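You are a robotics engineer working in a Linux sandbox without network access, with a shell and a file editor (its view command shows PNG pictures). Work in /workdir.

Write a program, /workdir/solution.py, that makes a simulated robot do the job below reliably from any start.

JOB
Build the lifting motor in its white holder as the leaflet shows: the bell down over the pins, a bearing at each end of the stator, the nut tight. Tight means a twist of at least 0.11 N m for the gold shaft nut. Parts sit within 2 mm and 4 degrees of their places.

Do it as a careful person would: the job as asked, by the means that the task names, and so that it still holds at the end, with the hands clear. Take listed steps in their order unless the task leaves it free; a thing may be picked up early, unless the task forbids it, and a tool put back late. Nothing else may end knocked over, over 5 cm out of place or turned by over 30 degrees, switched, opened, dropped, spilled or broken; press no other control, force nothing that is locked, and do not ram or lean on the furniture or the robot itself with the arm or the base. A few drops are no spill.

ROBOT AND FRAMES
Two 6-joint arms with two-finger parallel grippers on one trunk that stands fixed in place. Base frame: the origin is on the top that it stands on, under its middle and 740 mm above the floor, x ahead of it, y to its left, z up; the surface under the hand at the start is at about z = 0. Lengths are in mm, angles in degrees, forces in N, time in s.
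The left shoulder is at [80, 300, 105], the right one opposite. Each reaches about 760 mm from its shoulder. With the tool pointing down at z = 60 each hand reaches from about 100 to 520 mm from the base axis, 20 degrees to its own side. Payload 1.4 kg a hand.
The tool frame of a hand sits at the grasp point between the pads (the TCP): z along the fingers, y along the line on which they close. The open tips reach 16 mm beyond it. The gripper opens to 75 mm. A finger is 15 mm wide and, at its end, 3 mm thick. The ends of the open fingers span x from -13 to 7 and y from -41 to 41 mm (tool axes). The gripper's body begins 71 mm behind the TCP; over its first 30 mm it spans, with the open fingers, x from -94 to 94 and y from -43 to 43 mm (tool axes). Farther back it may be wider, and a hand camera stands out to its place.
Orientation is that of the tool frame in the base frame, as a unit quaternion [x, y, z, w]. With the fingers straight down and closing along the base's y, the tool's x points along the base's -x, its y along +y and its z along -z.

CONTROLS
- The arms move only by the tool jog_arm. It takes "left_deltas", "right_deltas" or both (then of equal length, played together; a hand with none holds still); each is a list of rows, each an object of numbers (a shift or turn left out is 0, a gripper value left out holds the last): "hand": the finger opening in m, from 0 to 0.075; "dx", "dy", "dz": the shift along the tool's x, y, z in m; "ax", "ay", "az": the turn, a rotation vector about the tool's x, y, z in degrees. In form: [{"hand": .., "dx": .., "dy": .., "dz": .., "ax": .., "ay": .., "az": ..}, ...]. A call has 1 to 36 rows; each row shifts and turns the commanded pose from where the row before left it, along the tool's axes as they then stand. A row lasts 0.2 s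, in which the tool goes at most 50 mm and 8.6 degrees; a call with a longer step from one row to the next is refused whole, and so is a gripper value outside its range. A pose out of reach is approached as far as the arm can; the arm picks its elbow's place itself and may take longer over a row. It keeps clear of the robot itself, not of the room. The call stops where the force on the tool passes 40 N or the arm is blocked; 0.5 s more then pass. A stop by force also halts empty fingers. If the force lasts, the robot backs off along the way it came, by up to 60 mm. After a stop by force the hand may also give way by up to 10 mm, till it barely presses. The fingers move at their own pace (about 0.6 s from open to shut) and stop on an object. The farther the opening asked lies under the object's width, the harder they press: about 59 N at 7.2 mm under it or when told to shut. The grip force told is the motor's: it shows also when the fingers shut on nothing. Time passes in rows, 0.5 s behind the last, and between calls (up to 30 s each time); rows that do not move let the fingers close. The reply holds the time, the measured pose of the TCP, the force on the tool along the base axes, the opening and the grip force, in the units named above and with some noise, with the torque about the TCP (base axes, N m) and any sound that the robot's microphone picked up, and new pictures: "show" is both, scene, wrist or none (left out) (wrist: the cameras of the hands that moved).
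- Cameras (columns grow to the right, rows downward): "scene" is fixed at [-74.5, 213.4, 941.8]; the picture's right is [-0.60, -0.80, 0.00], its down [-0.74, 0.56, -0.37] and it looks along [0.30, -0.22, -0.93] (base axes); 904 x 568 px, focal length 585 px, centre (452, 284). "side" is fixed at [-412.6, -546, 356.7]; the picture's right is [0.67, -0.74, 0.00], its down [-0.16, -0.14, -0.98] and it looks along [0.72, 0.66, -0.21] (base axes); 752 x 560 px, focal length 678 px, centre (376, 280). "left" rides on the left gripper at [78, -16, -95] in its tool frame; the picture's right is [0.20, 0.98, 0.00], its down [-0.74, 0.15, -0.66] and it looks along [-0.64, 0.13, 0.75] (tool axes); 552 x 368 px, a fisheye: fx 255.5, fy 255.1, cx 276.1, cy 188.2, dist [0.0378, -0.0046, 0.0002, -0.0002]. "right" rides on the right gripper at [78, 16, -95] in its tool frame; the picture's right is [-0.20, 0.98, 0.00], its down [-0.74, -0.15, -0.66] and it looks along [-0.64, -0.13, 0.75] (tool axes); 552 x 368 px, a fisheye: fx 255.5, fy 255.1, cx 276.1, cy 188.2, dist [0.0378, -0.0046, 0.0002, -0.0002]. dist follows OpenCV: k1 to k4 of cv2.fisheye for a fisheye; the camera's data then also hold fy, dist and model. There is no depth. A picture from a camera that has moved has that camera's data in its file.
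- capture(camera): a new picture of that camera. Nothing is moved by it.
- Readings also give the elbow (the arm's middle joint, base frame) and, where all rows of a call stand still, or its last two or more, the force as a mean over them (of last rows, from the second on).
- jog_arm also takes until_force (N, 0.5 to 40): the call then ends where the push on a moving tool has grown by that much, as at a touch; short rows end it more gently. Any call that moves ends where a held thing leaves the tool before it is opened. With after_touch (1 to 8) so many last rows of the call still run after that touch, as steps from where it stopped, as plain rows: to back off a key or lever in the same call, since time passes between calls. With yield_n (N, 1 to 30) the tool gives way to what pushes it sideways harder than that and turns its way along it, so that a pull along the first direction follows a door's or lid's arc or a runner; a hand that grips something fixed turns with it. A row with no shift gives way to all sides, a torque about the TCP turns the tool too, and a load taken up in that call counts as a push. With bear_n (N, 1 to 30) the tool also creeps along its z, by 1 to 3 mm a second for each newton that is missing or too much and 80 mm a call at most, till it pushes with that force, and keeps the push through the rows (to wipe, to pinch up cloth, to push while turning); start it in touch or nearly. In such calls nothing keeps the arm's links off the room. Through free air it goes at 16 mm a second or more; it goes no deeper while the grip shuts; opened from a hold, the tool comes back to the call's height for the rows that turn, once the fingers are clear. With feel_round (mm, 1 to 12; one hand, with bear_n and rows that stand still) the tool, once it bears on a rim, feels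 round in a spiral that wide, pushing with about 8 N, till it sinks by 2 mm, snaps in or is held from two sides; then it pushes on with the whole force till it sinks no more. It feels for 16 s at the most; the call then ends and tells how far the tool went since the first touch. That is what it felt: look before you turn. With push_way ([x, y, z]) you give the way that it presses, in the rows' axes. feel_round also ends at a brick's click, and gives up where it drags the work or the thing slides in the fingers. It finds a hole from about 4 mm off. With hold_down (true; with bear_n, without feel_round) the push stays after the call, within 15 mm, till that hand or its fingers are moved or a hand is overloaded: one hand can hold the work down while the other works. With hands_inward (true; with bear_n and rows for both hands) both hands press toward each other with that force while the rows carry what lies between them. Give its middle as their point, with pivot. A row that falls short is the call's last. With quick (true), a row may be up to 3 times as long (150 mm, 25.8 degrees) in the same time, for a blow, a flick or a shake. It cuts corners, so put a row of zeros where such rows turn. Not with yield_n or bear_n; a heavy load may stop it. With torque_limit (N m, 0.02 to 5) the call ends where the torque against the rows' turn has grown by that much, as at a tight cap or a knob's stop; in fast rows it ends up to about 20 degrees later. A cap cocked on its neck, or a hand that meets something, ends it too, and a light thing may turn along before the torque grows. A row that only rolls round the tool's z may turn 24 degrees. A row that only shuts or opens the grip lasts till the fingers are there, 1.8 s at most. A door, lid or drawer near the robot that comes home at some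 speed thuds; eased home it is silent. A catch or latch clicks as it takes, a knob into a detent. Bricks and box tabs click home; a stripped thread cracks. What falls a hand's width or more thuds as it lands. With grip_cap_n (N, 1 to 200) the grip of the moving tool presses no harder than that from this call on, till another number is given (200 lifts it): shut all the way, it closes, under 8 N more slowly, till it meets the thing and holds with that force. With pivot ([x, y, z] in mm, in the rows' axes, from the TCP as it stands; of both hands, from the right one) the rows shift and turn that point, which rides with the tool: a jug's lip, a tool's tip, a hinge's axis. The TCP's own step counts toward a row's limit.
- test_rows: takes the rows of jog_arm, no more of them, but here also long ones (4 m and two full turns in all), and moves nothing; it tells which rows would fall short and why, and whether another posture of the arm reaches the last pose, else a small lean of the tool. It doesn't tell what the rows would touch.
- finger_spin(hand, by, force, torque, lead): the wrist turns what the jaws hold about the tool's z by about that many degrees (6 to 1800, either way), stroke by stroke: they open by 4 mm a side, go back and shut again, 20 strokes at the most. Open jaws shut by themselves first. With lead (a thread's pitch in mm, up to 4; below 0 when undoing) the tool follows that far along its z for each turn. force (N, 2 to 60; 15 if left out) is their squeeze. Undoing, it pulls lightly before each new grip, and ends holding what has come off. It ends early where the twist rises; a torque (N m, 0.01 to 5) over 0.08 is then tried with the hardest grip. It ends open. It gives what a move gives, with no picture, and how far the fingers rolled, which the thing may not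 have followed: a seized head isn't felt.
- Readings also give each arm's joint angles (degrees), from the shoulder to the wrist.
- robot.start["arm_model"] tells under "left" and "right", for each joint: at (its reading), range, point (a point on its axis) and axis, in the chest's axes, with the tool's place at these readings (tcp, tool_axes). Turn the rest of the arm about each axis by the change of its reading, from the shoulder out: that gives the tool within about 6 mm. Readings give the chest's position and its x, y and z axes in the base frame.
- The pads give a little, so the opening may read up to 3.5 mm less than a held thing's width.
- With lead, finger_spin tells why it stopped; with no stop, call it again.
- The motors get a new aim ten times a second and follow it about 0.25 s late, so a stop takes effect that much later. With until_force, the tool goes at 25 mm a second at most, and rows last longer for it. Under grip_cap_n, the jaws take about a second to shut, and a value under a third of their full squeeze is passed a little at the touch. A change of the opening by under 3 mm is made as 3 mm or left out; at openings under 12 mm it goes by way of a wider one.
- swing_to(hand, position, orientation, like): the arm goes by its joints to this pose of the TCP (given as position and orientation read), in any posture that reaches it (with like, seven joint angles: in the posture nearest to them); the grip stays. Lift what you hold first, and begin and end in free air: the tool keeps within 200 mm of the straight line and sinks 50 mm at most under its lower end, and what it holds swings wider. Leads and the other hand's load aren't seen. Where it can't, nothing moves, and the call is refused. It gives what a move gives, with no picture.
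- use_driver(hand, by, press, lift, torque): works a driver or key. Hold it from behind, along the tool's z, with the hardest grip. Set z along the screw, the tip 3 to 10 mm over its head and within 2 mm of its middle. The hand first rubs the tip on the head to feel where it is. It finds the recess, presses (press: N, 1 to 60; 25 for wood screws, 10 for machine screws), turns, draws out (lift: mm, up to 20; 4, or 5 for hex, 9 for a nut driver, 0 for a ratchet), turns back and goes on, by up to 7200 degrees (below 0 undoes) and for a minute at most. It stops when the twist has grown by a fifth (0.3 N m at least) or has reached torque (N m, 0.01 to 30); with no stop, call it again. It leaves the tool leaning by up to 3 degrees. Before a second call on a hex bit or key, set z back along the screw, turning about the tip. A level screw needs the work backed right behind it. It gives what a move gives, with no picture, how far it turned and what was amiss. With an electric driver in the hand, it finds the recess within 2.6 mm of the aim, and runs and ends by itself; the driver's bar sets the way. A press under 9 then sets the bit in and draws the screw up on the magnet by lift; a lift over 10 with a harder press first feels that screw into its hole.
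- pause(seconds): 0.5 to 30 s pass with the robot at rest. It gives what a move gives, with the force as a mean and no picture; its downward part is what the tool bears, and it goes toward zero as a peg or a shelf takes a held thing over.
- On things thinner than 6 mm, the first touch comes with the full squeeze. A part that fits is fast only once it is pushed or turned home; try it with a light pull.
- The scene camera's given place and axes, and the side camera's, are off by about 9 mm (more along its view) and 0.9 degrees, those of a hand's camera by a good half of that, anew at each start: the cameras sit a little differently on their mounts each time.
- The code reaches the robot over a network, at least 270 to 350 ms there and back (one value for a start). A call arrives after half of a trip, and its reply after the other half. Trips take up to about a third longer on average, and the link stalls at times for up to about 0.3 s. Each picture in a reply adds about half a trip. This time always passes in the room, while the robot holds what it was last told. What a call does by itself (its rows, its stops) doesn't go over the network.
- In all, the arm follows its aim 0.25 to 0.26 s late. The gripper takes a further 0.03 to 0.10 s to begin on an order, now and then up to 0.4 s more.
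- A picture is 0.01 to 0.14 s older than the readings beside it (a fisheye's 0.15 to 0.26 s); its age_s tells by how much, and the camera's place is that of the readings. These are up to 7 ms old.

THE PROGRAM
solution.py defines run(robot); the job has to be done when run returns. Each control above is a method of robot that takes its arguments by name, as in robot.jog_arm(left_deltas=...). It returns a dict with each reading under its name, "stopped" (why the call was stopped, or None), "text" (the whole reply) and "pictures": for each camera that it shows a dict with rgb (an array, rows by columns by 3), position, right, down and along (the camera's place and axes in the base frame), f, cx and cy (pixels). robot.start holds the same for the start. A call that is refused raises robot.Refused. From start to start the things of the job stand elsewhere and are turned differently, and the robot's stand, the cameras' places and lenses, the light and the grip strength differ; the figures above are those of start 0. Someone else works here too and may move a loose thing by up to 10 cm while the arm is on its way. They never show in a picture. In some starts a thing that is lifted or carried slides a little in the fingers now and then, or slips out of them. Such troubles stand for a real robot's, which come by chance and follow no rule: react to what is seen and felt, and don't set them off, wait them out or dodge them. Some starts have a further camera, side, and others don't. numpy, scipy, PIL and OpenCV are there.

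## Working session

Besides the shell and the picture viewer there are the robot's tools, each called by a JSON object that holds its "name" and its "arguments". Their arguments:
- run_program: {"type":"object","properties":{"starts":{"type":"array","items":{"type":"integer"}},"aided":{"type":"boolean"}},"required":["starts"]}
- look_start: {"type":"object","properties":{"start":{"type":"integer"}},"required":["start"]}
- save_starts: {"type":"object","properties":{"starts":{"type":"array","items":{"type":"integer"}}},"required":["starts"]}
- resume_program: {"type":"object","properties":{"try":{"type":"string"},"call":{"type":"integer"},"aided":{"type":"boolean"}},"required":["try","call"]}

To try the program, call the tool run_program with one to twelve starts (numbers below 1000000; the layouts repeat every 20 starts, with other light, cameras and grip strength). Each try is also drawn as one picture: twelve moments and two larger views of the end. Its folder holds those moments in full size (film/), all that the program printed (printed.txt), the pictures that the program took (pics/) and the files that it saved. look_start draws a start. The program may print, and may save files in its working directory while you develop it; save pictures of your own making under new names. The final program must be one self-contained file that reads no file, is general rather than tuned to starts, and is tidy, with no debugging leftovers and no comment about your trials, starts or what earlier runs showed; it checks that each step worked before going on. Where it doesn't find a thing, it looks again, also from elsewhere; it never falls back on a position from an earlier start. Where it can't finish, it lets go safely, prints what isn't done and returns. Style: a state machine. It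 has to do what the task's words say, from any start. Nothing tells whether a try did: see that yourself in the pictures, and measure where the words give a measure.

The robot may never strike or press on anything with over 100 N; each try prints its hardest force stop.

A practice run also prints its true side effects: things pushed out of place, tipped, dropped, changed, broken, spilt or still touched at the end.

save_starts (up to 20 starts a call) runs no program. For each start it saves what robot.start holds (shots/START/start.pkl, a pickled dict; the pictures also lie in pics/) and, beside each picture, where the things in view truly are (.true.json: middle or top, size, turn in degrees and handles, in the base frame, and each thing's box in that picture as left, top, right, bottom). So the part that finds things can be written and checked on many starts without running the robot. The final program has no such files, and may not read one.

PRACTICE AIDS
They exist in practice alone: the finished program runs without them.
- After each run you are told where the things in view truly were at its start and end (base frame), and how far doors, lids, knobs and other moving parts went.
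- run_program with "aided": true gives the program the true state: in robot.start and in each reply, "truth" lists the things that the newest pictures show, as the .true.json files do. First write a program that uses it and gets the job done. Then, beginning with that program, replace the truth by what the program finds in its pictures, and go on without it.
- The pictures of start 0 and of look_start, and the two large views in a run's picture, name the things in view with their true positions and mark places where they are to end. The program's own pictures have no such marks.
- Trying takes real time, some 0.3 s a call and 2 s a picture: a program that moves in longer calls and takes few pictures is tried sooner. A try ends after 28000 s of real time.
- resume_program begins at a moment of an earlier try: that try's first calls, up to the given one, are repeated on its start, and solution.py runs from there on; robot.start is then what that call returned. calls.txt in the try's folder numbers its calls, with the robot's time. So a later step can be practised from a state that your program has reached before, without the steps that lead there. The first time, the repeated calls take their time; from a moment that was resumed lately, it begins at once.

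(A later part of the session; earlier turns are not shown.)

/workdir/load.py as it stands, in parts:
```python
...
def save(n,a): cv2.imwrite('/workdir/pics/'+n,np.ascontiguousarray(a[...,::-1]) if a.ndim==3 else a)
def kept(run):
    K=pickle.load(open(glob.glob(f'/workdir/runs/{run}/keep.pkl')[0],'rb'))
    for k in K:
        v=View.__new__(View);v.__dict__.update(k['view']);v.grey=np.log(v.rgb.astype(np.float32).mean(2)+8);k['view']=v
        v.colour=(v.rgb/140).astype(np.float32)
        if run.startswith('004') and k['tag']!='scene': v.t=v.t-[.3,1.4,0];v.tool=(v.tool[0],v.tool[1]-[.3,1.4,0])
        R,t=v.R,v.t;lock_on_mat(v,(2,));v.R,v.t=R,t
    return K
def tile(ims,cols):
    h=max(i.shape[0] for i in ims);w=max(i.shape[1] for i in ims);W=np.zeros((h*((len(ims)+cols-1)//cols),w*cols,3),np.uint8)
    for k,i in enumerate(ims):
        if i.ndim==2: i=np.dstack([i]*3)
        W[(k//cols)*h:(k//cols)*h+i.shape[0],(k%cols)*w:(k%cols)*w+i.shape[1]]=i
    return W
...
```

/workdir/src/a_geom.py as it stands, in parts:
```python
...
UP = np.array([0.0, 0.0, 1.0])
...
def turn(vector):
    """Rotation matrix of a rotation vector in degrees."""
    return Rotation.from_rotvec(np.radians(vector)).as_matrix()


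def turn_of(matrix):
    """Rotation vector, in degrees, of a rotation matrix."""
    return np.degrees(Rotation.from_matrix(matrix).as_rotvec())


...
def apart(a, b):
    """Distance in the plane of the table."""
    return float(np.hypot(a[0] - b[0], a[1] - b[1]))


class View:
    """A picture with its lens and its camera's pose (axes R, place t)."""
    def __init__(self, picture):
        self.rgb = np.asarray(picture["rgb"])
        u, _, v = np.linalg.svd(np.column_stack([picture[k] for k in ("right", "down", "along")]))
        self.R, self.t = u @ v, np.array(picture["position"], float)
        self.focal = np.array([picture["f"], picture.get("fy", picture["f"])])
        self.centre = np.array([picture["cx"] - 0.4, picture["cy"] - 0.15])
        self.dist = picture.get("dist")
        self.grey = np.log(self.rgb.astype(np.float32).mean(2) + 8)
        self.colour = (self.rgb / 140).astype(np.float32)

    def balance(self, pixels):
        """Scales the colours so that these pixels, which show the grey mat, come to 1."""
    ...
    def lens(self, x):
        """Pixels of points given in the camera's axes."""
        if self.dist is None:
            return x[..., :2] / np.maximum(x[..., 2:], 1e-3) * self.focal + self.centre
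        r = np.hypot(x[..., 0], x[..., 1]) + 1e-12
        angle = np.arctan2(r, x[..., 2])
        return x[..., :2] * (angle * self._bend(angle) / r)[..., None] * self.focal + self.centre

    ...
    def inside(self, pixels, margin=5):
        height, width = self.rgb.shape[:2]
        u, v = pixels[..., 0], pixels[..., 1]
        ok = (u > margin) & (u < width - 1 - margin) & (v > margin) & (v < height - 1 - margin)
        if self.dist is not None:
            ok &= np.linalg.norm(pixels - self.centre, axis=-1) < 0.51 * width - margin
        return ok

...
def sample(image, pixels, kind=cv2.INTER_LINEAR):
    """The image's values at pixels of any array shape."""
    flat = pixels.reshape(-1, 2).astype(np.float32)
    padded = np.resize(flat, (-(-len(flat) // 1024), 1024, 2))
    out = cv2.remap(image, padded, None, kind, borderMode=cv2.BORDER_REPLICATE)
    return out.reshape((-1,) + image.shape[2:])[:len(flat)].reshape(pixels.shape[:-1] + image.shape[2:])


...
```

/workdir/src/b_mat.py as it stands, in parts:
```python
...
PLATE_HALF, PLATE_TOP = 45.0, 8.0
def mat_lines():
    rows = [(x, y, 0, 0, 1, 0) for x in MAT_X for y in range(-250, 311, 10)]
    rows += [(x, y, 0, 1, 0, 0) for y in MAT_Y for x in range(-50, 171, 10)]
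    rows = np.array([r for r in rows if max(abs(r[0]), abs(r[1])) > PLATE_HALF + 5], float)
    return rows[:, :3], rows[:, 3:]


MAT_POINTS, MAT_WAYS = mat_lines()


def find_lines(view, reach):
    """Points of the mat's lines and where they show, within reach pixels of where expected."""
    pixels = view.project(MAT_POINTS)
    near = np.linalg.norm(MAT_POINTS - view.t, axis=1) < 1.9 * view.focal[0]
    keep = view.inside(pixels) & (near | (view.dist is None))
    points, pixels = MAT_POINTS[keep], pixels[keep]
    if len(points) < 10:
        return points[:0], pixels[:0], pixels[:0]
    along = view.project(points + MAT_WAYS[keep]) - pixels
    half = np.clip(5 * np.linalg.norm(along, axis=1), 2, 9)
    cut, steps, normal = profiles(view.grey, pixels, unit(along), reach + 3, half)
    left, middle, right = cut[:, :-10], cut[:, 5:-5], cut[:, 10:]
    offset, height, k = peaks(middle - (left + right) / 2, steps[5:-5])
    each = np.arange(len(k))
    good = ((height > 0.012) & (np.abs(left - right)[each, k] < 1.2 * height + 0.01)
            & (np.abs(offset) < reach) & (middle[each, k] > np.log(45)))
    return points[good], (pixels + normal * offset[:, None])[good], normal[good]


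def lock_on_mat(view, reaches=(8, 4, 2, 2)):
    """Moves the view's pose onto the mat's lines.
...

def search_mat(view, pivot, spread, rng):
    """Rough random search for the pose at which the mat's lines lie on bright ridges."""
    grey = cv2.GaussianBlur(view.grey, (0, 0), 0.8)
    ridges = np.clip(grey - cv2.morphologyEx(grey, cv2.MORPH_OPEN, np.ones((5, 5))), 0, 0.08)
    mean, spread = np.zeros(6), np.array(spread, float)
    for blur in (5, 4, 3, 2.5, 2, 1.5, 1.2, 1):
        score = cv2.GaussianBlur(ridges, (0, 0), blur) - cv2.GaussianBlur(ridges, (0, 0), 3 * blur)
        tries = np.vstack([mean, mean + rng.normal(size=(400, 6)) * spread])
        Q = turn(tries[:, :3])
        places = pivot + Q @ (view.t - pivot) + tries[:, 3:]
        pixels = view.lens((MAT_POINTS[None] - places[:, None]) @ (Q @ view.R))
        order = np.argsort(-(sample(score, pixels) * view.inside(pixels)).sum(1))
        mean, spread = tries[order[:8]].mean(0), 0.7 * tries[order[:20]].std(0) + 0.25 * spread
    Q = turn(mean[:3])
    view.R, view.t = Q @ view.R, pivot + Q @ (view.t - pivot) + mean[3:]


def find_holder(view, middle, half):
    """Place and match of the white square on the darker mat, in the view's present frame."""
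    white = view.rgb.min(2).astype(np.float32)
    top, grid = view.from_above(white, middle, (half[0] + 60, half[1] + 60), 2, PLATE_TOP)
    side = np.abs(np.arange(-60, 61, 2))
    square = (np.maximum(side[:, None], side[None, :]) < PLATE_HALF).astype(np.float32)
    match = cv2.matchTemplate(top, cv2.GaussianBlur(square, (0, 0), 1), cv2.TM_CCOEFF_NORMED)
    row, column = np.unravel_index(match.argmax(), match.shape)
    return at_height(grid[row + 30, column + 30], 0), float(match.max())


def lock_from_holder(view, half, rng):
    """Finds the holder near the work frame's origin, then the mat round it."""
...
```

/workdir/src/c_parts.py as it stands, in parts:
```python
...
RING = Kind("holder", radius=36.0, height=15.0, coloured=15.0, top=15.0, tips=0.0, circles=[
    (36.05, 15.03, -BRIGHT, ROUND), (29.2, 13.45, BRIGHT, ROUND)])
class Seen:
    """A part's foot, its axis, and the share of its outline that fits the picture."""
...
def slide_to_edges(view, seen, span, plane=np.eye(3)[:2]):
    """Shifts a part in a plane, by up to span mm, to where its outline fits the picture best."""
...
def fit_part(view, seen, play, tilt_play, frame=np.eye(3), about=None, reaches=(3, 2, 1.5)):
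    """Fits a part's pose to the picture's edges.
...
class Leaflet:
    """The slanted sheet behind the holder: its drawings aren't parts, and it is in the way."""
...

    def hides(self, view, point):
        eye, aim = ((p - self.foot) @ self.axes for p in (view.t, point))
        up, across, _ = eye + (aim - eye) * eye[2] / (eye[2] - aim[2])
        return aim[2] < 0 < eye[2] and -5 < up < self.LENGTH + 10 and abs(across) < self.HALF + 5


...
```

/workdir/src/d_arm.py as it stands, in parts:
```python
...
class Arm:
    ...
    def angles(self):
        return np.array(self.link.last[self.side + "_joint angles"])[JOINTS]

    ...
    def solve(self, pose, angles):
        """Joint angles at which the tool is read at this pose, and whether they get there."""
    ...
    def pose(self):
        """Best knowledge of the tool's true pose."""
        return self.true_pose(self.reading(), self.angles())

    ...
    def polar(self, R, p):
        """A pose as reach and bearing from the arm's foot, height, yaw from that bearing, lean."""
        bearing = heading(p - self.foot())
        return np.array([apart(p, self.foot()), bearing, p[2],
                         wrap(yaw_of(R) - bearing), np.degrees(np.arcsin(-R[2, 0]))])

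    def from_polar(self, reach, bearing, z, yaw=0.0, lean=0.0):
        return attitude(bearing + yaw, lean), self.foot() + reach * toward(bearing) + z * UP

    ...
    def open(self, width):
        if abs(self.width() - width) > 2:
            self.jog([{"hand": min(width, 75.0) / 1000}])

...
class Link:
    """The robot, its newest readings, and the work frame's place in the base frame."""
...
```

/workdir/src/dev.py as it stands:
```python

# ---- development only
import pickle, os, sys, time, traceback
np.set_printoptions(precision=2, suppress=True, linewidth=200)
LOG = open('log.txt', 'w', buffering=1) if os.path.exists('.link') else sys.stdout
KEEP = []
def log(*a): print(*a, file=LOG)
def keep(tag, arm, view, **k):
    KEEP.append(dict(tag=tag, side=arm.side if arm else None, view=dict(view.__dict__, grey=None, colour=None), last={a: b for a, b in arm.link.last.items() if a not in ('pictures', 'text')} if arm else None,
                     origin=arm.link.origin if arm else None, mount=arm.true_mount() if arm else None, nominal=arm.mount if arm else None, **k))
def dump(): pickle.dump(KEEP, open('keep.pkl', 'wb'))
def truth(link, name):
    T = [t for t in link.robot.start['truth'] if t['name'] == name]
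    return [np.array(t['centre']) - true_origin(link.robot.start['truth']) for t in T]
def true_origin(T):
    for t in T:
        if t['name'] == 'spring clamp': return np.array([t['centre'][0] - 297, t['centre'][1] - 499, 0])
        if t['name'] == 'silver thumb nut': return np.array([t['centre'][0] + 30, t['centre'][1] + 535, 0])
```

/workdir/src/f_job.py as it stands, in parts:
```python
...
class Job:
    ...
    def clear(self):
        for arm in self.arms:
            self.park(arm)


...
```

View /workdir/runs/016_start1/film.png

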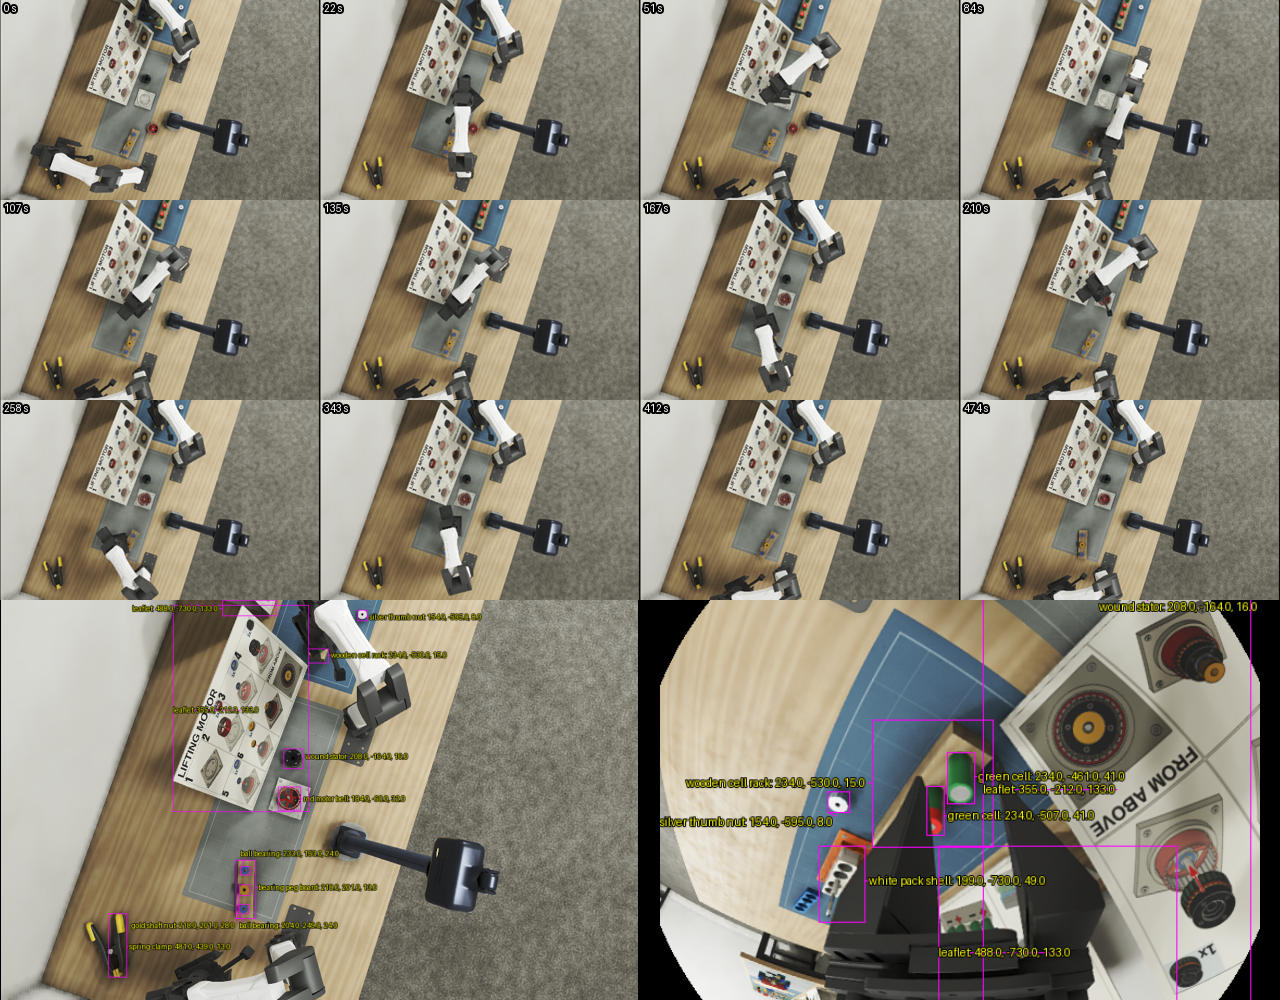

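```bash
cd /workdir && ls runs/016_start1/pics | head -30; python3 - <<'EOF'
from load import *
fs=sorted(glob.glob('runs/016_start1/pics/*left.png'))[:6]+sorted(glob.glob('runs/016_start1/pics/*right.png'))[:6]
ims=[]
for f in fs:
    a=cv2.imread(f)[...,::-1].copy();a=cv2.resize(a,None,fx=.75,fy=.75);cv2.putText(a,f.split('/')[-1],(3,14),0,.5,(255,255,0),1);ims.append(a)
save('m.png',tile(ims,3))
EOF
sed -n 1,12p runs/016_start3/calls.txt; grep -v 'watch' runs/016_start3/log.txt | head -24 | cut -c1-200
```

```text
000_left.json
000_left.png
000_right.json
000_right.png
000_scene.json
000_scene.png
000_side.json
000_side.png
006_scene.json
006_scene.png
008_left.json
008_left.png
011_left.json
011_left.png
014_left.json
014_left.png
016_left.json
016_left.png
019_left.json
019_left.png
024_right.json
024_right.png
027_right.json
027_right.png
030_right.json
030_right.png
033_right.json
033_right.png
035_right.json
035_right.png
1 1.0 s jog_arm
2 3.7 s jog_arm
3 4.8 s jog_arm
4 6.4 s jog_arm
5 7.5 s jog_arm
6 9.3 s jog_arm
7 10.3 s jog_arm
8 11.8 s jog_arm
9 12.8 s jog_arm
10 15.7 s jog_arm
11 16.1 s capture
12 17.4 s test_rows
   0.0 survey 0
TROUBLE the left hand was stopped in row 9 (left hand): the arm was blocked (forearm on something outside); the commanded pose is now the measured one
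   3.7 recover 2
   3.7 survey 2
TROUBLE the left hand was stopped in row 4 (left hand): the arm was blocked (hand on something outside); the commanded pose is now the measured one
   6.4 recover 4
   6.4 survey 4
TROUBLE the left hand was stopped in row 4 (left hand): the arm was blocked (forearm on something outside); the commanded pose is now the measured one
   9.3 recover 6
   9.3 survey 6
TROUBLE the left hand was stopped in row 4 (left hand): the arm was blocked (forearm on something outside); the commanded pose is now the measured one
  11.8 recover 8
  11.8 survey 8
  15.7 calibrate 11
left [True, True, True, True, True] [  0.18   0.1    0.71  -2.49   2.    -1.52 -30.32  12.76  -0.79  -0.29  -0.44   0.25  -0.8    4.67   3.43] [-0.13 -0.11  0.01] 0.75
right [True, True, True, True, True] [ 0.4  -0.42  0.49  4.28  2.33 -1.86 -1.36 20.53 -4.19 -0.59  0.19 -0.23 -0.56  2.87  0.25] [ 0.02  0.05 -0.01] 0.825
  67.8 find 33
   found [(array([-66. ,  92.4,   0. ]), 0.99)]
  74.1 plan 36
   plan right lean 0 yaw -40.0 35.81350048844552 [-0.06 -0.03  8.  ]
  74.1 approach 38
   near [(array([-66.2,  92.5,   0. ]), 0.97)] True
  82.5 grip 40
   pre [-66.26  92.42  -0.01] 0.8875 [ 0.41 -0.05  1.3 ] True
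```

View /workdir/pics/m.png

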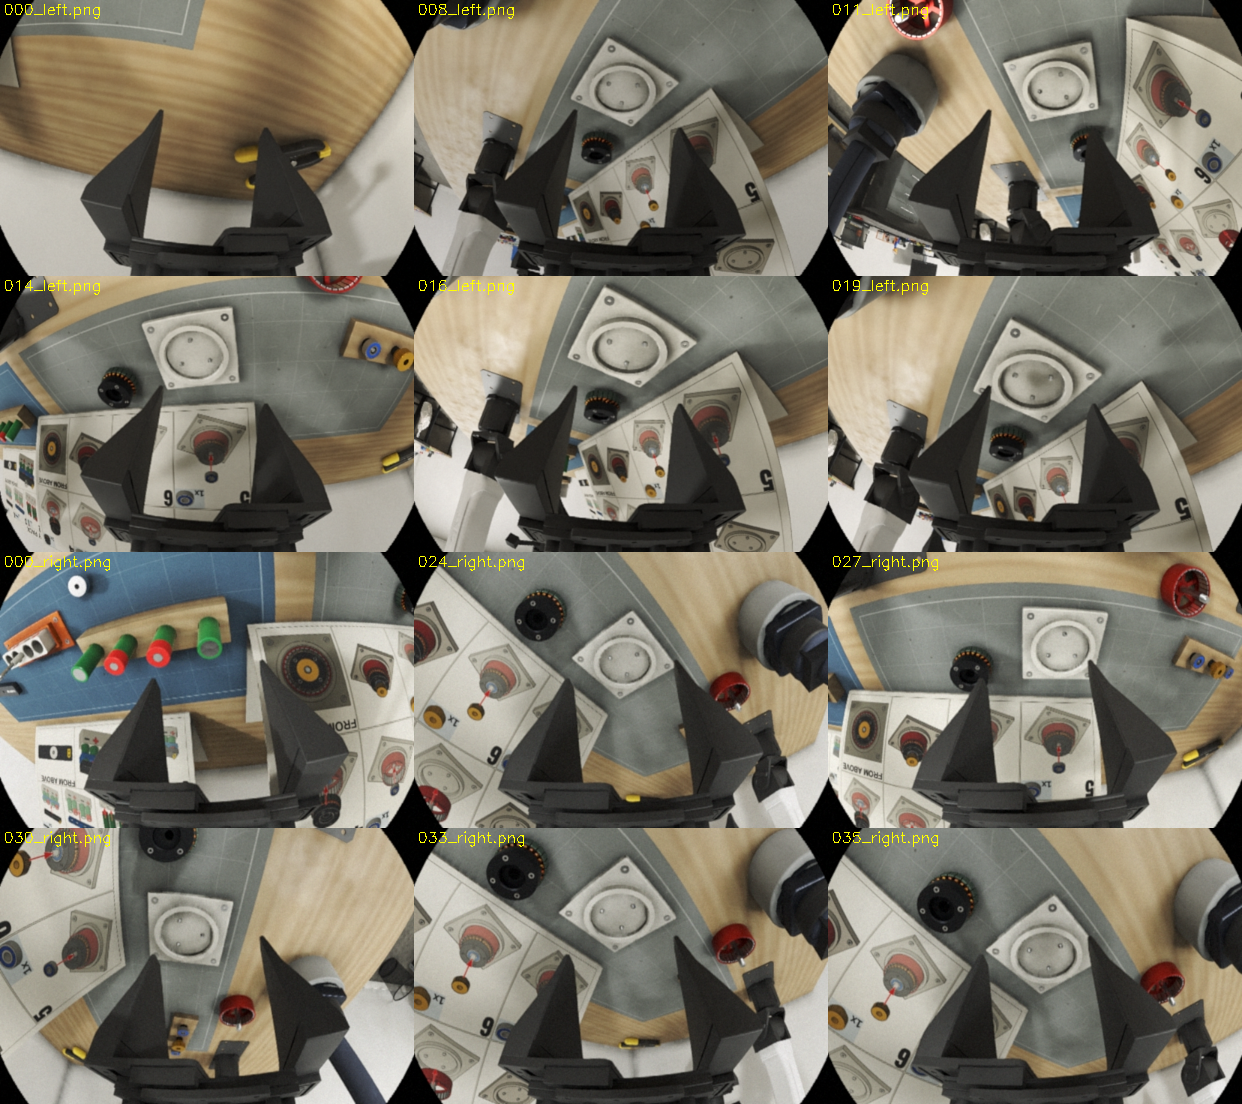

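```bash
cd /workdir && cat runs/016_start1/pics/008_left.json | head -c 700; cat >> load.py <<'EOF'
def pic(f):
    d=json.load(open(f[:-4]+'.json'));d['rgb']=cv2.imread(f)[...,::-1].copy();return d
def calib_sets(pattern):
    for d in sorted(glob.glob('/workdir/runs/'+pattern)):
        sc=sorted(glob.glob(d+'/pics/*scene.png'))
        if len(sc)<3: continue
        v=View(pic(sc[1]));o,_=find_holder(v,(250,0),(150,250));n=int(sc[2].split('/')[-1][:3])
        for side in ('left','right'):
            for f in sorted(glob.glob(d+f'/pics/*{side}.png'))[1:6]:
                if int(f.split('/')[-1][:3])<n: yield d.split('/')[-1],f,o
EOF
cat > t1.py <<'EOF'
from load import *
rng=np.random.default_rng(0)
for run,f,o in calib_sets('01[56]*'):
    v=View(pic(f));v.t=v.t-o;R0,t0=v.R,v.t
    pl,m=find_holder(v,(0,0),(70,70))
    I=lock_from_holder(v,(70,70),rng)
    c,s,_=lock_on_mat(v,(2,))
    r=fit_part(v,slide_to_edges(v,Seen(RING,np.zeros(3)),4),(3,3,.1),.1)
    if I is None or r.quality<.5 or apart(r.foot,(0,0))>1: print(run,f[-14:],'match %.2f'%m,pl,I is not None,c,round(s,2),r.foot,r.quality,turn_of(v.R@R0.T),v.t-t0)
EOF
time python3 t1.py
```

```text
{"position": [127.4, 51.7, 181.5], "right": [0.8602, 0.5078, -0.0476], "down": [0.3392, -0.5001, 0.7968], "along": [0.3807, -0.7015, -0.6024], "f": 255.5, "cx": 276.1, "cy": 188.2, "fy": 255.1, "dist": [0.0378, -0.0046, 0.0002, -0.0002], "model": "fisheye", "age_s": 0.221}016_start1 s/011_left.png match 0.64 [-2. -2.  0.] False 70 0.7 [ 2.5   0.51 -0.  ] 0.4625 [5.01 3.92 0.77] [ 12.21 -15.85   0.71]
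016_start1 s/016_left.png match 0.60 [4. 2. 0.] False 66 0.58 [ 1.9  -0.23  0.01] 0.3875 [3.48 5.78 2.09] [  5.99 -16.53   5.84]
016_start1 s/019_left.png match 0.52 [2. 4. 0.] False 53 0.47 [ 1.76  0.84 -0.01] 0.4125 [3.47 5.15 2.05] [  6.17 -16.76   4.13]
016_start1 /024_right.png match 0.78 [ 0. -4.  0.] False 70 0.4 [ 2.8   2.42 -0.  ] 0.425 [-1.31  8.44  0.88] [31.51  7.83  8.11]
016_start1 /033_right.png match 0.75 [ 0. -2.  0.] False 82 0.58 [1.25 0.66 0.01] 0.475 [0.88 4.11 2.25] [14.96 -3.74  3.33]
016_start1 /035_right.png match 0.66 [ 4. -2.  0.] False 64 0.43 [ 1.74 -0.71  0.  ] 0.2625 [-2.01  6.84  2.02] [21.84  5.59 -0.42]
016_start4 /034_right.png match 0.57 [24. -2.  0.] False 115 0.48 [4.23 0.89 0.  ] 0.3875 [2.49 1.99 2.47] [-8.85 -8.7   1.67]
016_start5 s/027_left.png match 0.49 [-40.  -4.   0.] False 43 0.44 [ 4.   -5.68  0.  ] 0.3125 [ 0.1  11.04 -0.53] [ 81.83   1.14 -10.51]
016_start6 s/018_left.png match 0.55 [  2. -18.   0.] False 143 0.87 [2.82 4.67 0.  ] 0.125 [-0.83  1.69  2.46] [-3.08 17.31 -7.46]
real	0m29.350s
user	0m29.814s
sys	0m0.401s
```

```bash
cd /workdir && cat > edit.py <<'EOF'
def sub(f, a, b, n=1):
    s=open(f).read()
    assert s.count(a)>=1, (f,a)
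    open(f,'w').write(s.replace(a,b) if n==0 else s.replace(a,b,n))
def between(f, a, b, new):
    s=open(f).read();i=s.index(a);j=s.index(b,i) if b else len(s)
    open(f,'w').write(s[:i]+new+s[j:])
EOF
python3 - <<'EOF'
from edit import *
f='src/b_mat.py'
sub(f,'''MAT_POINTS, MAT_WAYS = mat_lines()
''','''MAT_POINTS, MAT_WAYS = mat_lines()
SQUARE = np.array([turn([0, 0, a]) @ (1, s, 0) for a in (0, 90, 180, 270) for s in np.linspace(-0.9, 0.9, 10)])
''')
sub(f,"keep = view.inside(pixels) & (near | (view.dist is None))","keep = view.inside(pixels) & (near | (view.dist is None)) & ~view.hidden")
between(f,'def search_mat(','def find_holder','''def search_mat(view, pivot, spread, rng):
    """Rough random search for the pose at which the mat's lines lie on bright ridges and
    the holder's plate on a white square."""
    grey = cv2.GaussianBlur(view.grey, (0, 0), 0.8)
    ridges = np.clip(grey - cv2.morphologyEx(grey, cv2.MORPH_OPEN, np.ones((5, 5))), 0, 0.08) * (grey > np.log(45))
    white = np.log(view.rgb.min(2).astype(np.float32) + 30)
    pixel = np.linalg.norm(view.t) / view.focal[0]
    mean, spread = np.zeros(6), np.array(spread, float)
    for blur in (5, 4, 3, 2.5, 2, 1.5, 1.2, 1):
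        tries = np.vstack([mean, mean + rng.normal(size=(400, 6)) * spread])
        Q = turn(tries[:, :3])
        places = pivot + Q @ (view.t - pivot) + tries[:, 3:]

        def shown(image, points):
            pixels = view.lens((points[None] - places[:, None]) @ (Q @ view.R))
            return sample(image, pixels) * view.inside(pixels)

        lines = cv2.GaussianBlur(ridges, (0, 0), blur) - cv2.GaussianBlur(ridges, (0, 0), 3 * blur)
        plate = cv2.GaussianBlur(white, (0, 0), blur / 1.5)
        inner, outer = (shown(plate, SQUARE * (PLATE_HALF + way * blur * pixel) + PLATE_TOP * UP) for way in (-1, 1))
        score = (shown(lines, MAT_POINTS) * ~view.hidden).sum(1) + 0.2 * np.clip(inner - outer, 0, 0.4).sum(1)
        order = np.argsort(-score)
        mean, spread = tries[order[:8]].mean(0), 0.7 * tries[order[:20]].std(0) + 0.25 * spread
    Q = turn(mean[:3])
    view.R, view.t = Q @ view.R, pivot + Q @ (view.t - pivot) + mean[3:]


''')
sub('src/a_geom.py','''        self.colour = (self.rgb / 140).astype(np.float32)
''','''        self.colour = (self.rgb / 140).astype(np.float32)
        self.hidden = np.False_     # which of the mat's points are known not to show
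''')
between('src/c_parts.py','    def hides(','\n\n\n# -----','''    def hides(self, view, points):
        eye, aim = ((p - self.foot) @ self.axes for p in (view.t, points))
        up, across, _ = (eye + (aim - eye) * eye[2] / (eye[2] - aim[..., 2:])).T
        return (aim[..., 2] < 0) & (eye[2] > 0) & (up > -5) & (up < self.LENGTH + 10) & (abs(across) < self.HALF + 5)''')
EOF
cat >> load.py <<'EOF'
_L={}
def leaflet_of(run):
    if run not in _L:
        v=View(pic(sorted(glob.glob(f'/workdir/runs/{run}/pics/*scene.png'))[1]));o,_=find_holder(v,(250,0),(150,250));v.t=v.t-o
        assert lock_from_holder(v,(10,10),np.random.default_rng(0)) is not None
        _L[run]=Leaflet(v)
    return _L[run]
View.hidden=np.False_
EOF
cat > t1.py <<'EOF'
from load import *
rng=np.random.default_rng(0)
for run,f,o in calib_sets('01[56]*'):
    v=View(pic(f));v.t=v.t-o;R0,t0=v.R,v.t
    pl,m=find_holder(v,(0,0),(70,70))
    v.hidden=leaflet_of(run).hides(v,MAT_POINTS)
    I=lock_from_holder(v,(70,70),rng)
    c,s,_=lock_on_mat(v,(2,))
    r=fit_part(v,slide_to_edges(v,Seen(RING,np.zeros(3)),4),(3,3,.1),.1)
    if I is None or r.quality<.5 or apart(r.foot,(0,0))>1: print(run,f[-14:],'match %.2f'%m,pl,I is not None,c,round(s,2),r.foot,r.quality,turn_of(v.R@R0.T),v.t-t0)
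EOF
time python3 t1.py
```

```text
016_start5 s/027_left.png match 0.49 [-40.  -4.   0.] False 45 0.52 [ 1.29 -6.77  0.  ] 0.3 [-0.84  3.59 -0.83] [56.17 12.23  3.32]
real	0m29.816s
user	0m30.405s
sys	0m0.359s
```

```bash
cd /workdir && python3 - <<'EOF'
from load import *
for s in range(20):
    S=pickle.load(open(f'shots/{s}/start.pkl','rb'))
    print(s,[ (np.round(S[k+'_position']).astype(int).tolist(), np.round(S[k+'_joint angles']).astype(int).tolist()) for k in ('left','right')], sorted(S['pictures']))
print(S['arm_model']['left']['range'])
ims=[cv2.imread(f)[...,::-1] for f in ['runs/016_start3/pics/000_scene.png','runs/016_start3/pics/000_left.png']+glob.glob('runs/016_start3/pics/000_side.png')+['runs/016_start3/pics/011_scene.png']]
save('m.png',cv2.resize(tile(ims,2),None,fx=.7,fy=.7))
EOF
```

```text
0 [([395, 297, 116], [0, 25, 0, 76, 80, 90, 0]), ([388, -220, 122], [12, 26, 0, 74, 82, 90, 12])] ['left', 'right', 'scene', 'side']
1 [([397, 296, 119], [0, 25, 0, 75, 80, 90, 0]), ([235, -458, 127], [-36, 1, 0, 104, 77, 90, -36])] ['left', 'right', 'scene', 'side']
2 [([396, 297, 117], [0, 25, 0, 76, 80, 90, 0]), ([398, -297, 122], [0, 26, 0, 74, 82, 90, 0])] ['left', 'right', 'scene', 'side']
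3 [([396, 297, 118], [0, 25, 0, 76, 80, 90, 0]), ([398, -298, 127], [0, 25, 0, 74, 82, 90, 1])] ['left', 'right', 'scene', 'side']
4 [([395, 297, 118], [0, 25, 0, 76, 80, 90, 0]), ([398, -297, 122], [0, 26, 0, 74, 82, 90, 0])] ['left', 'right', 'scene', 'side']
5 [([395, 296, 121], [0, 25, 0, 75, 81, 90, 0]), ([304, -298, 126], [0, 4, 0, 100, 77, 90, 1])] ['left', 'right', 'scene', 'side']
6 [([397, 296, 117], [0, 25, 0, 76, 80, 90, 0]), ([397, -297, 122], [0, 26, 0, 74, 82, 90, 1])] ['left', 'right', 'scene', 'side']
7 [([397, 297, 117], [0, 25, 0, 76, 80, 90, 0]), ([397, -296, 122], [0, 26, 0, 74, 82, 90, 0])] ['left', 'right', 'scene', 'side']
8 [([395, 296, 117], [0, 25, 0, 76, 80, 90, 0]), ([397, -296, 122], [0, 26, 0, 74, 82, 90, 0])] ['left', 'right', 'scene', 'side']
9 [([396, 297, 128], [0, 25, 0, 73, 82, 90, 0]), ([399, -297, 128], [0, 26, 0, 72, 83, 90, 0])] ['left', 'right', 'scene', 'side']
10 [([395, 296, 118], [0, 25, 0, 76, 80, 90, 0]), ([394, -297, 124], [0, 26, 0, 74, 83, 90, 0])] ['left', 'right', 'scene', 'side']
11 [([395, 296, 117], [0, 25, 0, 76, 80, 90, 0]), ([396, -297, 122], [0, 26, 0, 74, 82, 90, 0])] ['left', 'right', 'scene', 'side']
12 [([398, 297, 116], [0, 25, 0, 76, 80, 90, 0]), ([396, -297, 123], [0, 26, 0, 74, 82, 90, 0])] ['left', 'right', 'scene', 'side']
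13 [([392, 297, 118], [0, 25, 0, 76, 81, 90, 0]), ([397, -297, 122], [0, 26, 0, 74, 82, 90, 0])] ['left', 'right', 'scene', 'side']
14 [([398, 296, 121], [0, 25, 0, 75, 81, 90, 0]), ([305, -297, 126], [0, 4, 0, 100, 76, 90, 0])] ['left', 'right', 'scene', 'side']
15 [([396, 297, 118], [0, 25, 0, 76, 80, 90, 0]), ([394, -296, 124], [0, 26, 0, 74, 82, 90, 0])] ['left', 'right', 'scene', 'side']
16 [([398, 296, 117], [0, 25, 0, 76, 80, 90, 0]), ([396, -296, 123], [0, 26, 0, 74, 82, 90, 0])] ['left', 'right', 'scene', 'side']
17 [([397, 297, 117], [0, 25, 0, 76, 80, 90, 0]), ([396, -296, 122], [0, 26, 0, 74, 82, 90, 0])] ['left', 'right', 'scene', 'side']
18 [([397, 297, 117], [0, 25, 0, 76, 80, 90, 0]), ([396, -297, 122], [0, 26, 0, 74, 82, 90, 0])] ['left', 'right', 'scene', 'side']
19 [([397, 296, 117], [0, 25, 0, 76, 80, 90, 0]), ([397, -297, 122], [0, 26, 0, 74, 82, 90, 0])] ['left', 'right', 'scene', 'side']
[[-148.0, 173.0], [-88.0, 118.0], [0.0, 0.0], [2.0, 175.0], [-88.0, 88.0], [2.0, 178.0], [-118.0, 118.0]][ WARN:0@0.390] global loadsave.cpp:275 findDecoder imread_('runs/016_start3/pics/011_scene.png'): can't open/read file: check file path/integrity
Traceback (most recent call last):
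  File "<stdin>", line 6, in <module>
TypeError: 'NoneType' object is not subscriptable
```

View /workdir/pics/m.png

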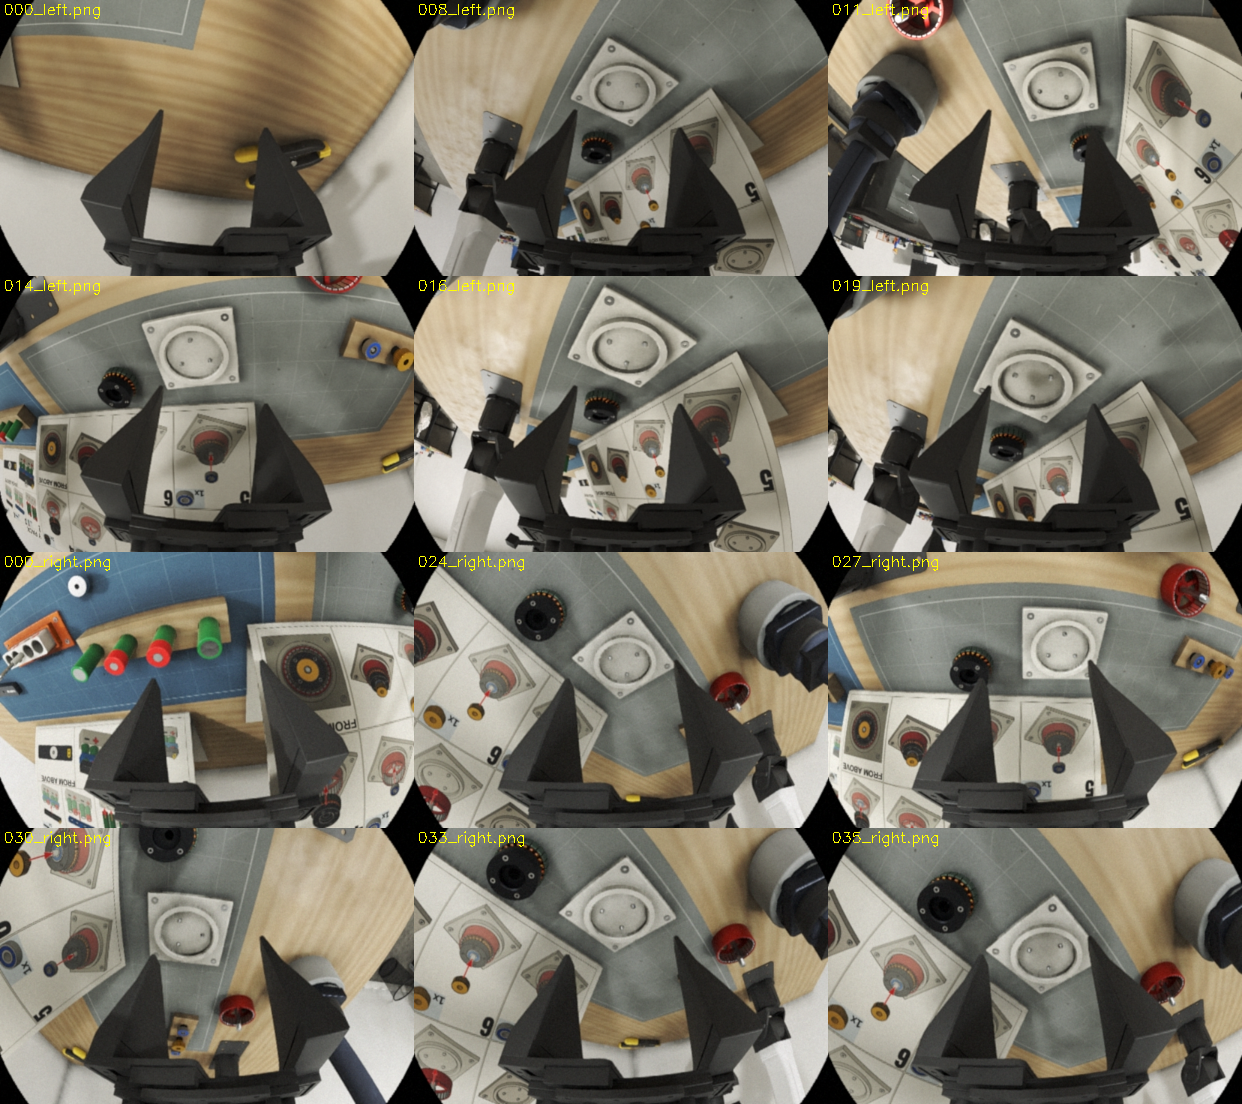

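```bash
cd /workdir && python3 - <<'EOF'
from load import *
sc=sorted(glob.glob('runs/016_start3/pics/*scene.png'))
ims=[cv2.imread(f)[...,::-1] for f in [sc[0],sc[1],'runs/016_start3/pics/000_side.png','runs/016_start3/pics/000_left.png']]
save('m.png',cv2.resize(tile(ims,2),None,fx=.6,fy=.6))
print(pic(sc[0])['position'],pic('runs/016_start3/pics/000_side.png')['position'])
for s in range(20):
    S=pickle.load(open(f'shots/{s}/start.pkl','rb'))
    print(s,np.round(S['pictures']['scene']['position']),np.round(S['pictures']['side']['position']),end=' | ')
EOF
```

```text
[-0.9, -164.3, 1044.0] [285.7, -900.7, 316.1]
0 [-74. 213. 942.] [-413. -546.  357.] | 1 [  74.   16. 1439.] [-529. -648.  485.] | 2 [ -5.  41. 942.] [  281. -1110.   458.] | 3 [  -1. -164. 1044.] [ 286. -901.  316.] | 4 [  42.    2. 1001.] [ 175. -822.  304.] | 5 [ 208.   14. 1031.] [   17. -1121.   592.] | 6 [  2. 188. 984.] [-394. -544.  469.] | 7 [-64. -78. 956.] [  433. -1127.   477.] | 8 [ 20. -21. 964.] [ 132. -751.  467.] | 9 [  47.  -31. 1057.] [-667. -771.  660.] | 10 [-101.  -19.  608.] [-324. -693.  410.] | 11 [ 523.    4. 1024.] [ 278. -906.  356.] | 12 [ 201.   47. 1038.] [ -171. -1155.   447.] | 13 [  69.   20. 1074.] [  81. -948.  388.] | 14 [-103.   97.  941.] [ -56. -748.  412.] | 15 [-120.   22.  961.] [  -82. -1114.   471.] | 16 [  13.  100. 1055.] [ -602. -1962.   581.] | 17 [  17. -154. 1044.] [ -164. -1095.   659.] | 18 [ 135. -151. 1046.] [   75. -1184.   448.] | 19 [  6. 100. 965.] [-364. -564.  350.] | 
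```

View /workdir/pics/m.png

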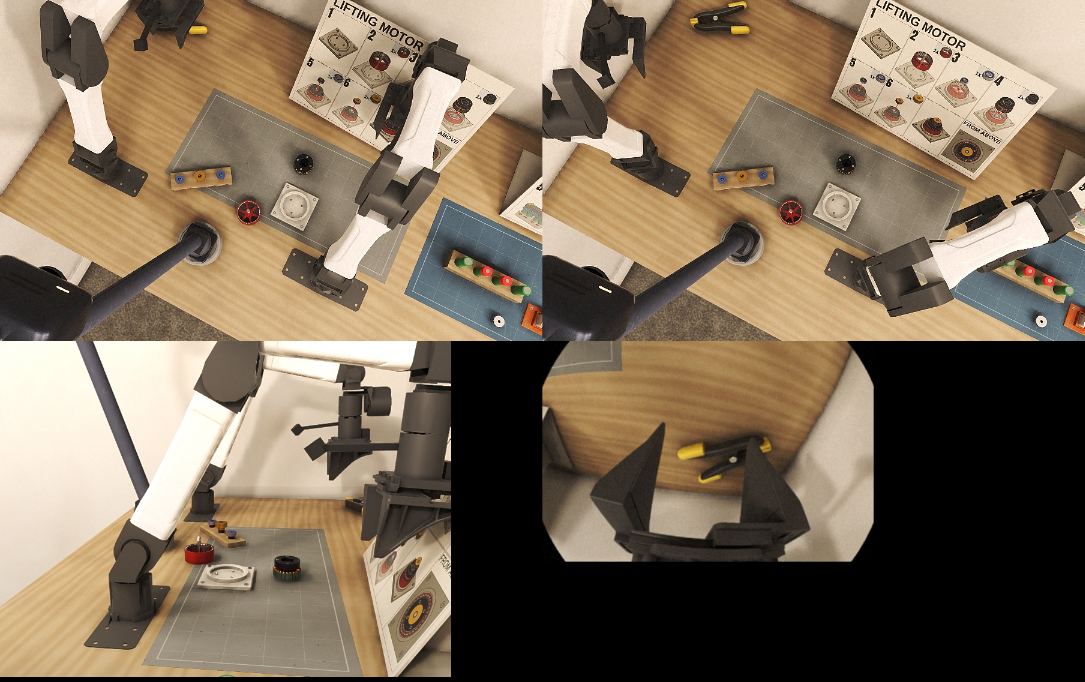

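```bash
cd /workdir && cat >> load.py <<'EOF'
class FakeRobot:
    def __init__(s,n): s.start=pickle.load(open(f'/workdir/shots/{n}/start.pkl','rb'))
def fake_arm(n,k):
    L=Link(FakeRobot(n));a=Arm(L,k['side']);L.last=k['last'];L.origin=k['origin'];return a
EOF
python3 - <<'EOF'
from load import *
K=kept('016_start4');k=[k for k in K if k['tag']=='check'][0];a=fake_arm(4,k)
print(a.angles(),a.polar(*a.pose()))
R,p=a.from_polar(190,45,150)
print(a.solve((R,p+a.link.origin),a.angles()), a.solve((R,p+a.link.origin),a.zero))
print(sorted(set(tuple(true_origin(json.load(open(glob.glob(f'shots/{s}/pics/*scene.true.json')[0])) if 0 else [t for f in glob.glob(f'shots/{s}/pics/*.true.json') for t in (lambda d: d if isinstance(d,list) else d['things'])(json.load(open(f)))])[:2]) for s in range(20))))
EOF
```

```text
[ 63.6  36.9  63.8  80.3  91.7 -85. ] [425.18 -57.03  90.8  -91.53  -1.77]
(array([ -44.91,   -7.99,  106.35,   81.66,   90.09, -359.95]), True) (array([-44.92,  -7.99, 106.35,  81.66,  90.09,   0.05]), True)
[(np.float64(184.0), np.float64(-160.0)), (np.float64(184.0), np.float64(-60.0)), (np.float64(184.0), np.float64(-10.0)), (np.float64(234.0), np.float64(-110.0)), (np.float64(234.0), np.float64(-60.0)), (np.float64(234.0), np.float64(-10.0)), (np.float64(234.0), np.float64(40.0)), (np.float64(284.0), np.float64(-160.0)), (np.float64(284.0), np.float64(-110.0)), (np.float64(284.0), np.float64(-60.0)), (np.float64(284.0), np.float64(-10.0))]
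```

```bash
cd /workdir && cat > wstat.py <<'EOF'
import sys,glob,re,numpy as np
np.set_printoptions(precision=1,suppress=True,linewidth=200)
for f in sorted(glob.glob(f'runs/{sys.argv[1]}*/log.txt')):
    rows=[];out=[]
    def flush():
        if rows:
            a=np.array(rows);out.append('w%2.0f n%2d mv%.1f q%.2f/%.2f x%+.1f±%.1f z%+.1f±%.1f t%+.1f±%.1f'%(a[0,7],len(a),a[:,0].max(),a[:,1].min(),a[:,1].max(),a[:,2].mean(),a[:,2].std(),a[:,4].mean(),a[:,4].std(),a[:,5].mean(),a[:,5].std()));rows.clear()
    for l in open(f):
        if 'gripped' in l: flush()
        m=re.search(r'still (\S+) (\S+) slid \[(.*?)\] (\S+) (\S+) \[.*\] (\S+)',l)
        if m: rows.append([float(m[1]),float(m[2]),*map(float,m[3].split()),float(m[4]),float(m[5]),float(m[6])])
    flush();print(f);print('\n'.join('   '+o for o in out))
EOF
python3 wstat.py 016_start[2356]; grep -c 'lower [0-9]' runs/016*/log.txt; grep -h 'plan \(left\|right\)\|CHECK\|TROUBLE\|press_home' runs/016_start6/log.txt | cut -c1-150
```

```text
runs/016_start2/log.txt
   w57 n10 mv0.4 q0.55/0.72 x+0.1±0.3 z+0.1±0.4 t+0.1±0.4
   w21 n11 mv0.1 q0.64/0.98 x-0.3±0.2 z+0.3±0.4 t+0.2±0.4
   w44 n14 mv0.2 q0.82/0.95 x-0.1±0.1 z-0.0±0.1 t+0.3±0.1
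   w20 n 8 mv0.2 q0.70/0.98 x-0.2±0.2 z+0.2±0.2 t+0.1±0.4
   w25 n 8 mv0.2 q0.54/0.64 x-0.9±0.7 z+0.8±0.6 t+0.5±0.8
runs/016_start3/log.txt
   w57 n 9 mv0.2 q0.62/0.79 x-0.1±0.3 z+0.2±0.5 t-0.1±0.4
   w20 n11 mv0.2 q0.67/1.00 x-0.6±0.1 z+0.6±0.2 t-0.3±0.5
   w44 n11 mv0.1 q0.81/0.89 x+0.0±0.1 z-0.0±0.1 t+0.0±0.2
   w20 n19 mv0.1 q0.77/1.00 x-0.2±0.1 z+0.4±0.3 t+1.5±1.3
   w25 n 8 mv0.3 q0.52/0.64 x-0.8±0.6 z+1.0±0.4 t-0.8±2.1
runs/016_start5/log.txt
   w57 n 9 mv0.1 q0.53/0.77 x-0.1±0.3 z+0.3±0.4 t-0.1±0.5
   w20 n15 mv0.2 q0.57/0.92 x-0.3±0.3 z+0.5±0.6 t+0.0±1.0
   w44 n12 mv0.1 q0.68/0.84 x-0.0±0.1 z-0.1±0.1 t+0.1±0.2
   w20 n12 mv0.2 q0.72/0.90 x-0.5±0.2 z+0.7±0.3 t+0.8±0.6
   w26 n 8 mv0.2 q0.62/0.93 x-0.1±0.3 z+0.2±0.4 t-0.1±0.6
runs/016_start6/log.txt
   w57 n11 mv0.2 q0.59/0.86 x+0.0±0.3 z-0.0±0.5 t+0.2±0.3
   w20 n11 mv0.3 q0.39/0.67 x-0.7±0.3 z+0.8±0.5 t+0.2±0.7
   w44 n14 mv0.1 q0.86/0.92 x-0.0±0.1 z+0.1±0.1 t+0.1±0.1
   w21 n12 mv0.7 q0.51/0.72 x-0.4±0.4 z+0.8±0.5 t+0.7±1.1
   w25 n 4 mv0.1 q0.62/0.64 x-0.3±0.2 z+0.3±0.3 t+0.4±0.7
   w25 n 8 mv0.1 q0.64/0.84 x-0.7±0.7 z+0.7±0.6 t+0.3±1.0
runs/016_start1/log.txt:8
runs/016_start2/log.txt:28
runs/016_start3/log.txt:38
runs/016_start4/log.txt:4
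runs/016_start5/log.txt:34
runs/016_start6/log.txt:34
   plan right lean 0 yaw -20.0 41.41282970547325 [-0.11  0.03  8.  ]
   plan right lean 22 yaw 40.0 41.41282970547325 [-0.11  0.03  8.  ]
   CHECK [ 0.11 -0.08  8.09] [0.17 0.35] 0.70625 0.08655950429131565
   plan left lean 15 yaw 0.0 -61.503766145487816 [ 0.24  0.12 17.5 ]
   CHECK [ 0.69  0.38 14.95] [ 0.08 -0.53] 0.8524590163934426 -0.053713731279643184
   plan right lean 0 yaw 40.0 41.379745243268964 [ 0.24  0.12 15.  ]
   CHECK [ 0.45  0.06 15.62] [0.25 0.31] 0.8606060606060606 0.6185947547726052
   plan left lean 15 yaw 0.0 -61.503766145487816 [ 0.24  0.12 44.5 ]
   CHECK [ 0.6   0.28 39.64] [ 1.13 -0.49] 0.7704918032786885 -0.3608607686888732
   plan left lean 0 yaw 0.0 -54.54534552040019 [-20. 125.   0.]
   plan right lean 0 yaw 0.0 (np.float64(96.37974524326896), np.float64(-13.620254756731036)) [ 0.24  0.12 54.4 ]
   CHECK [-0.12 -0.14 47.41] [0.39 2.15] 0.6071428571428571 -0.28873254306166984
```

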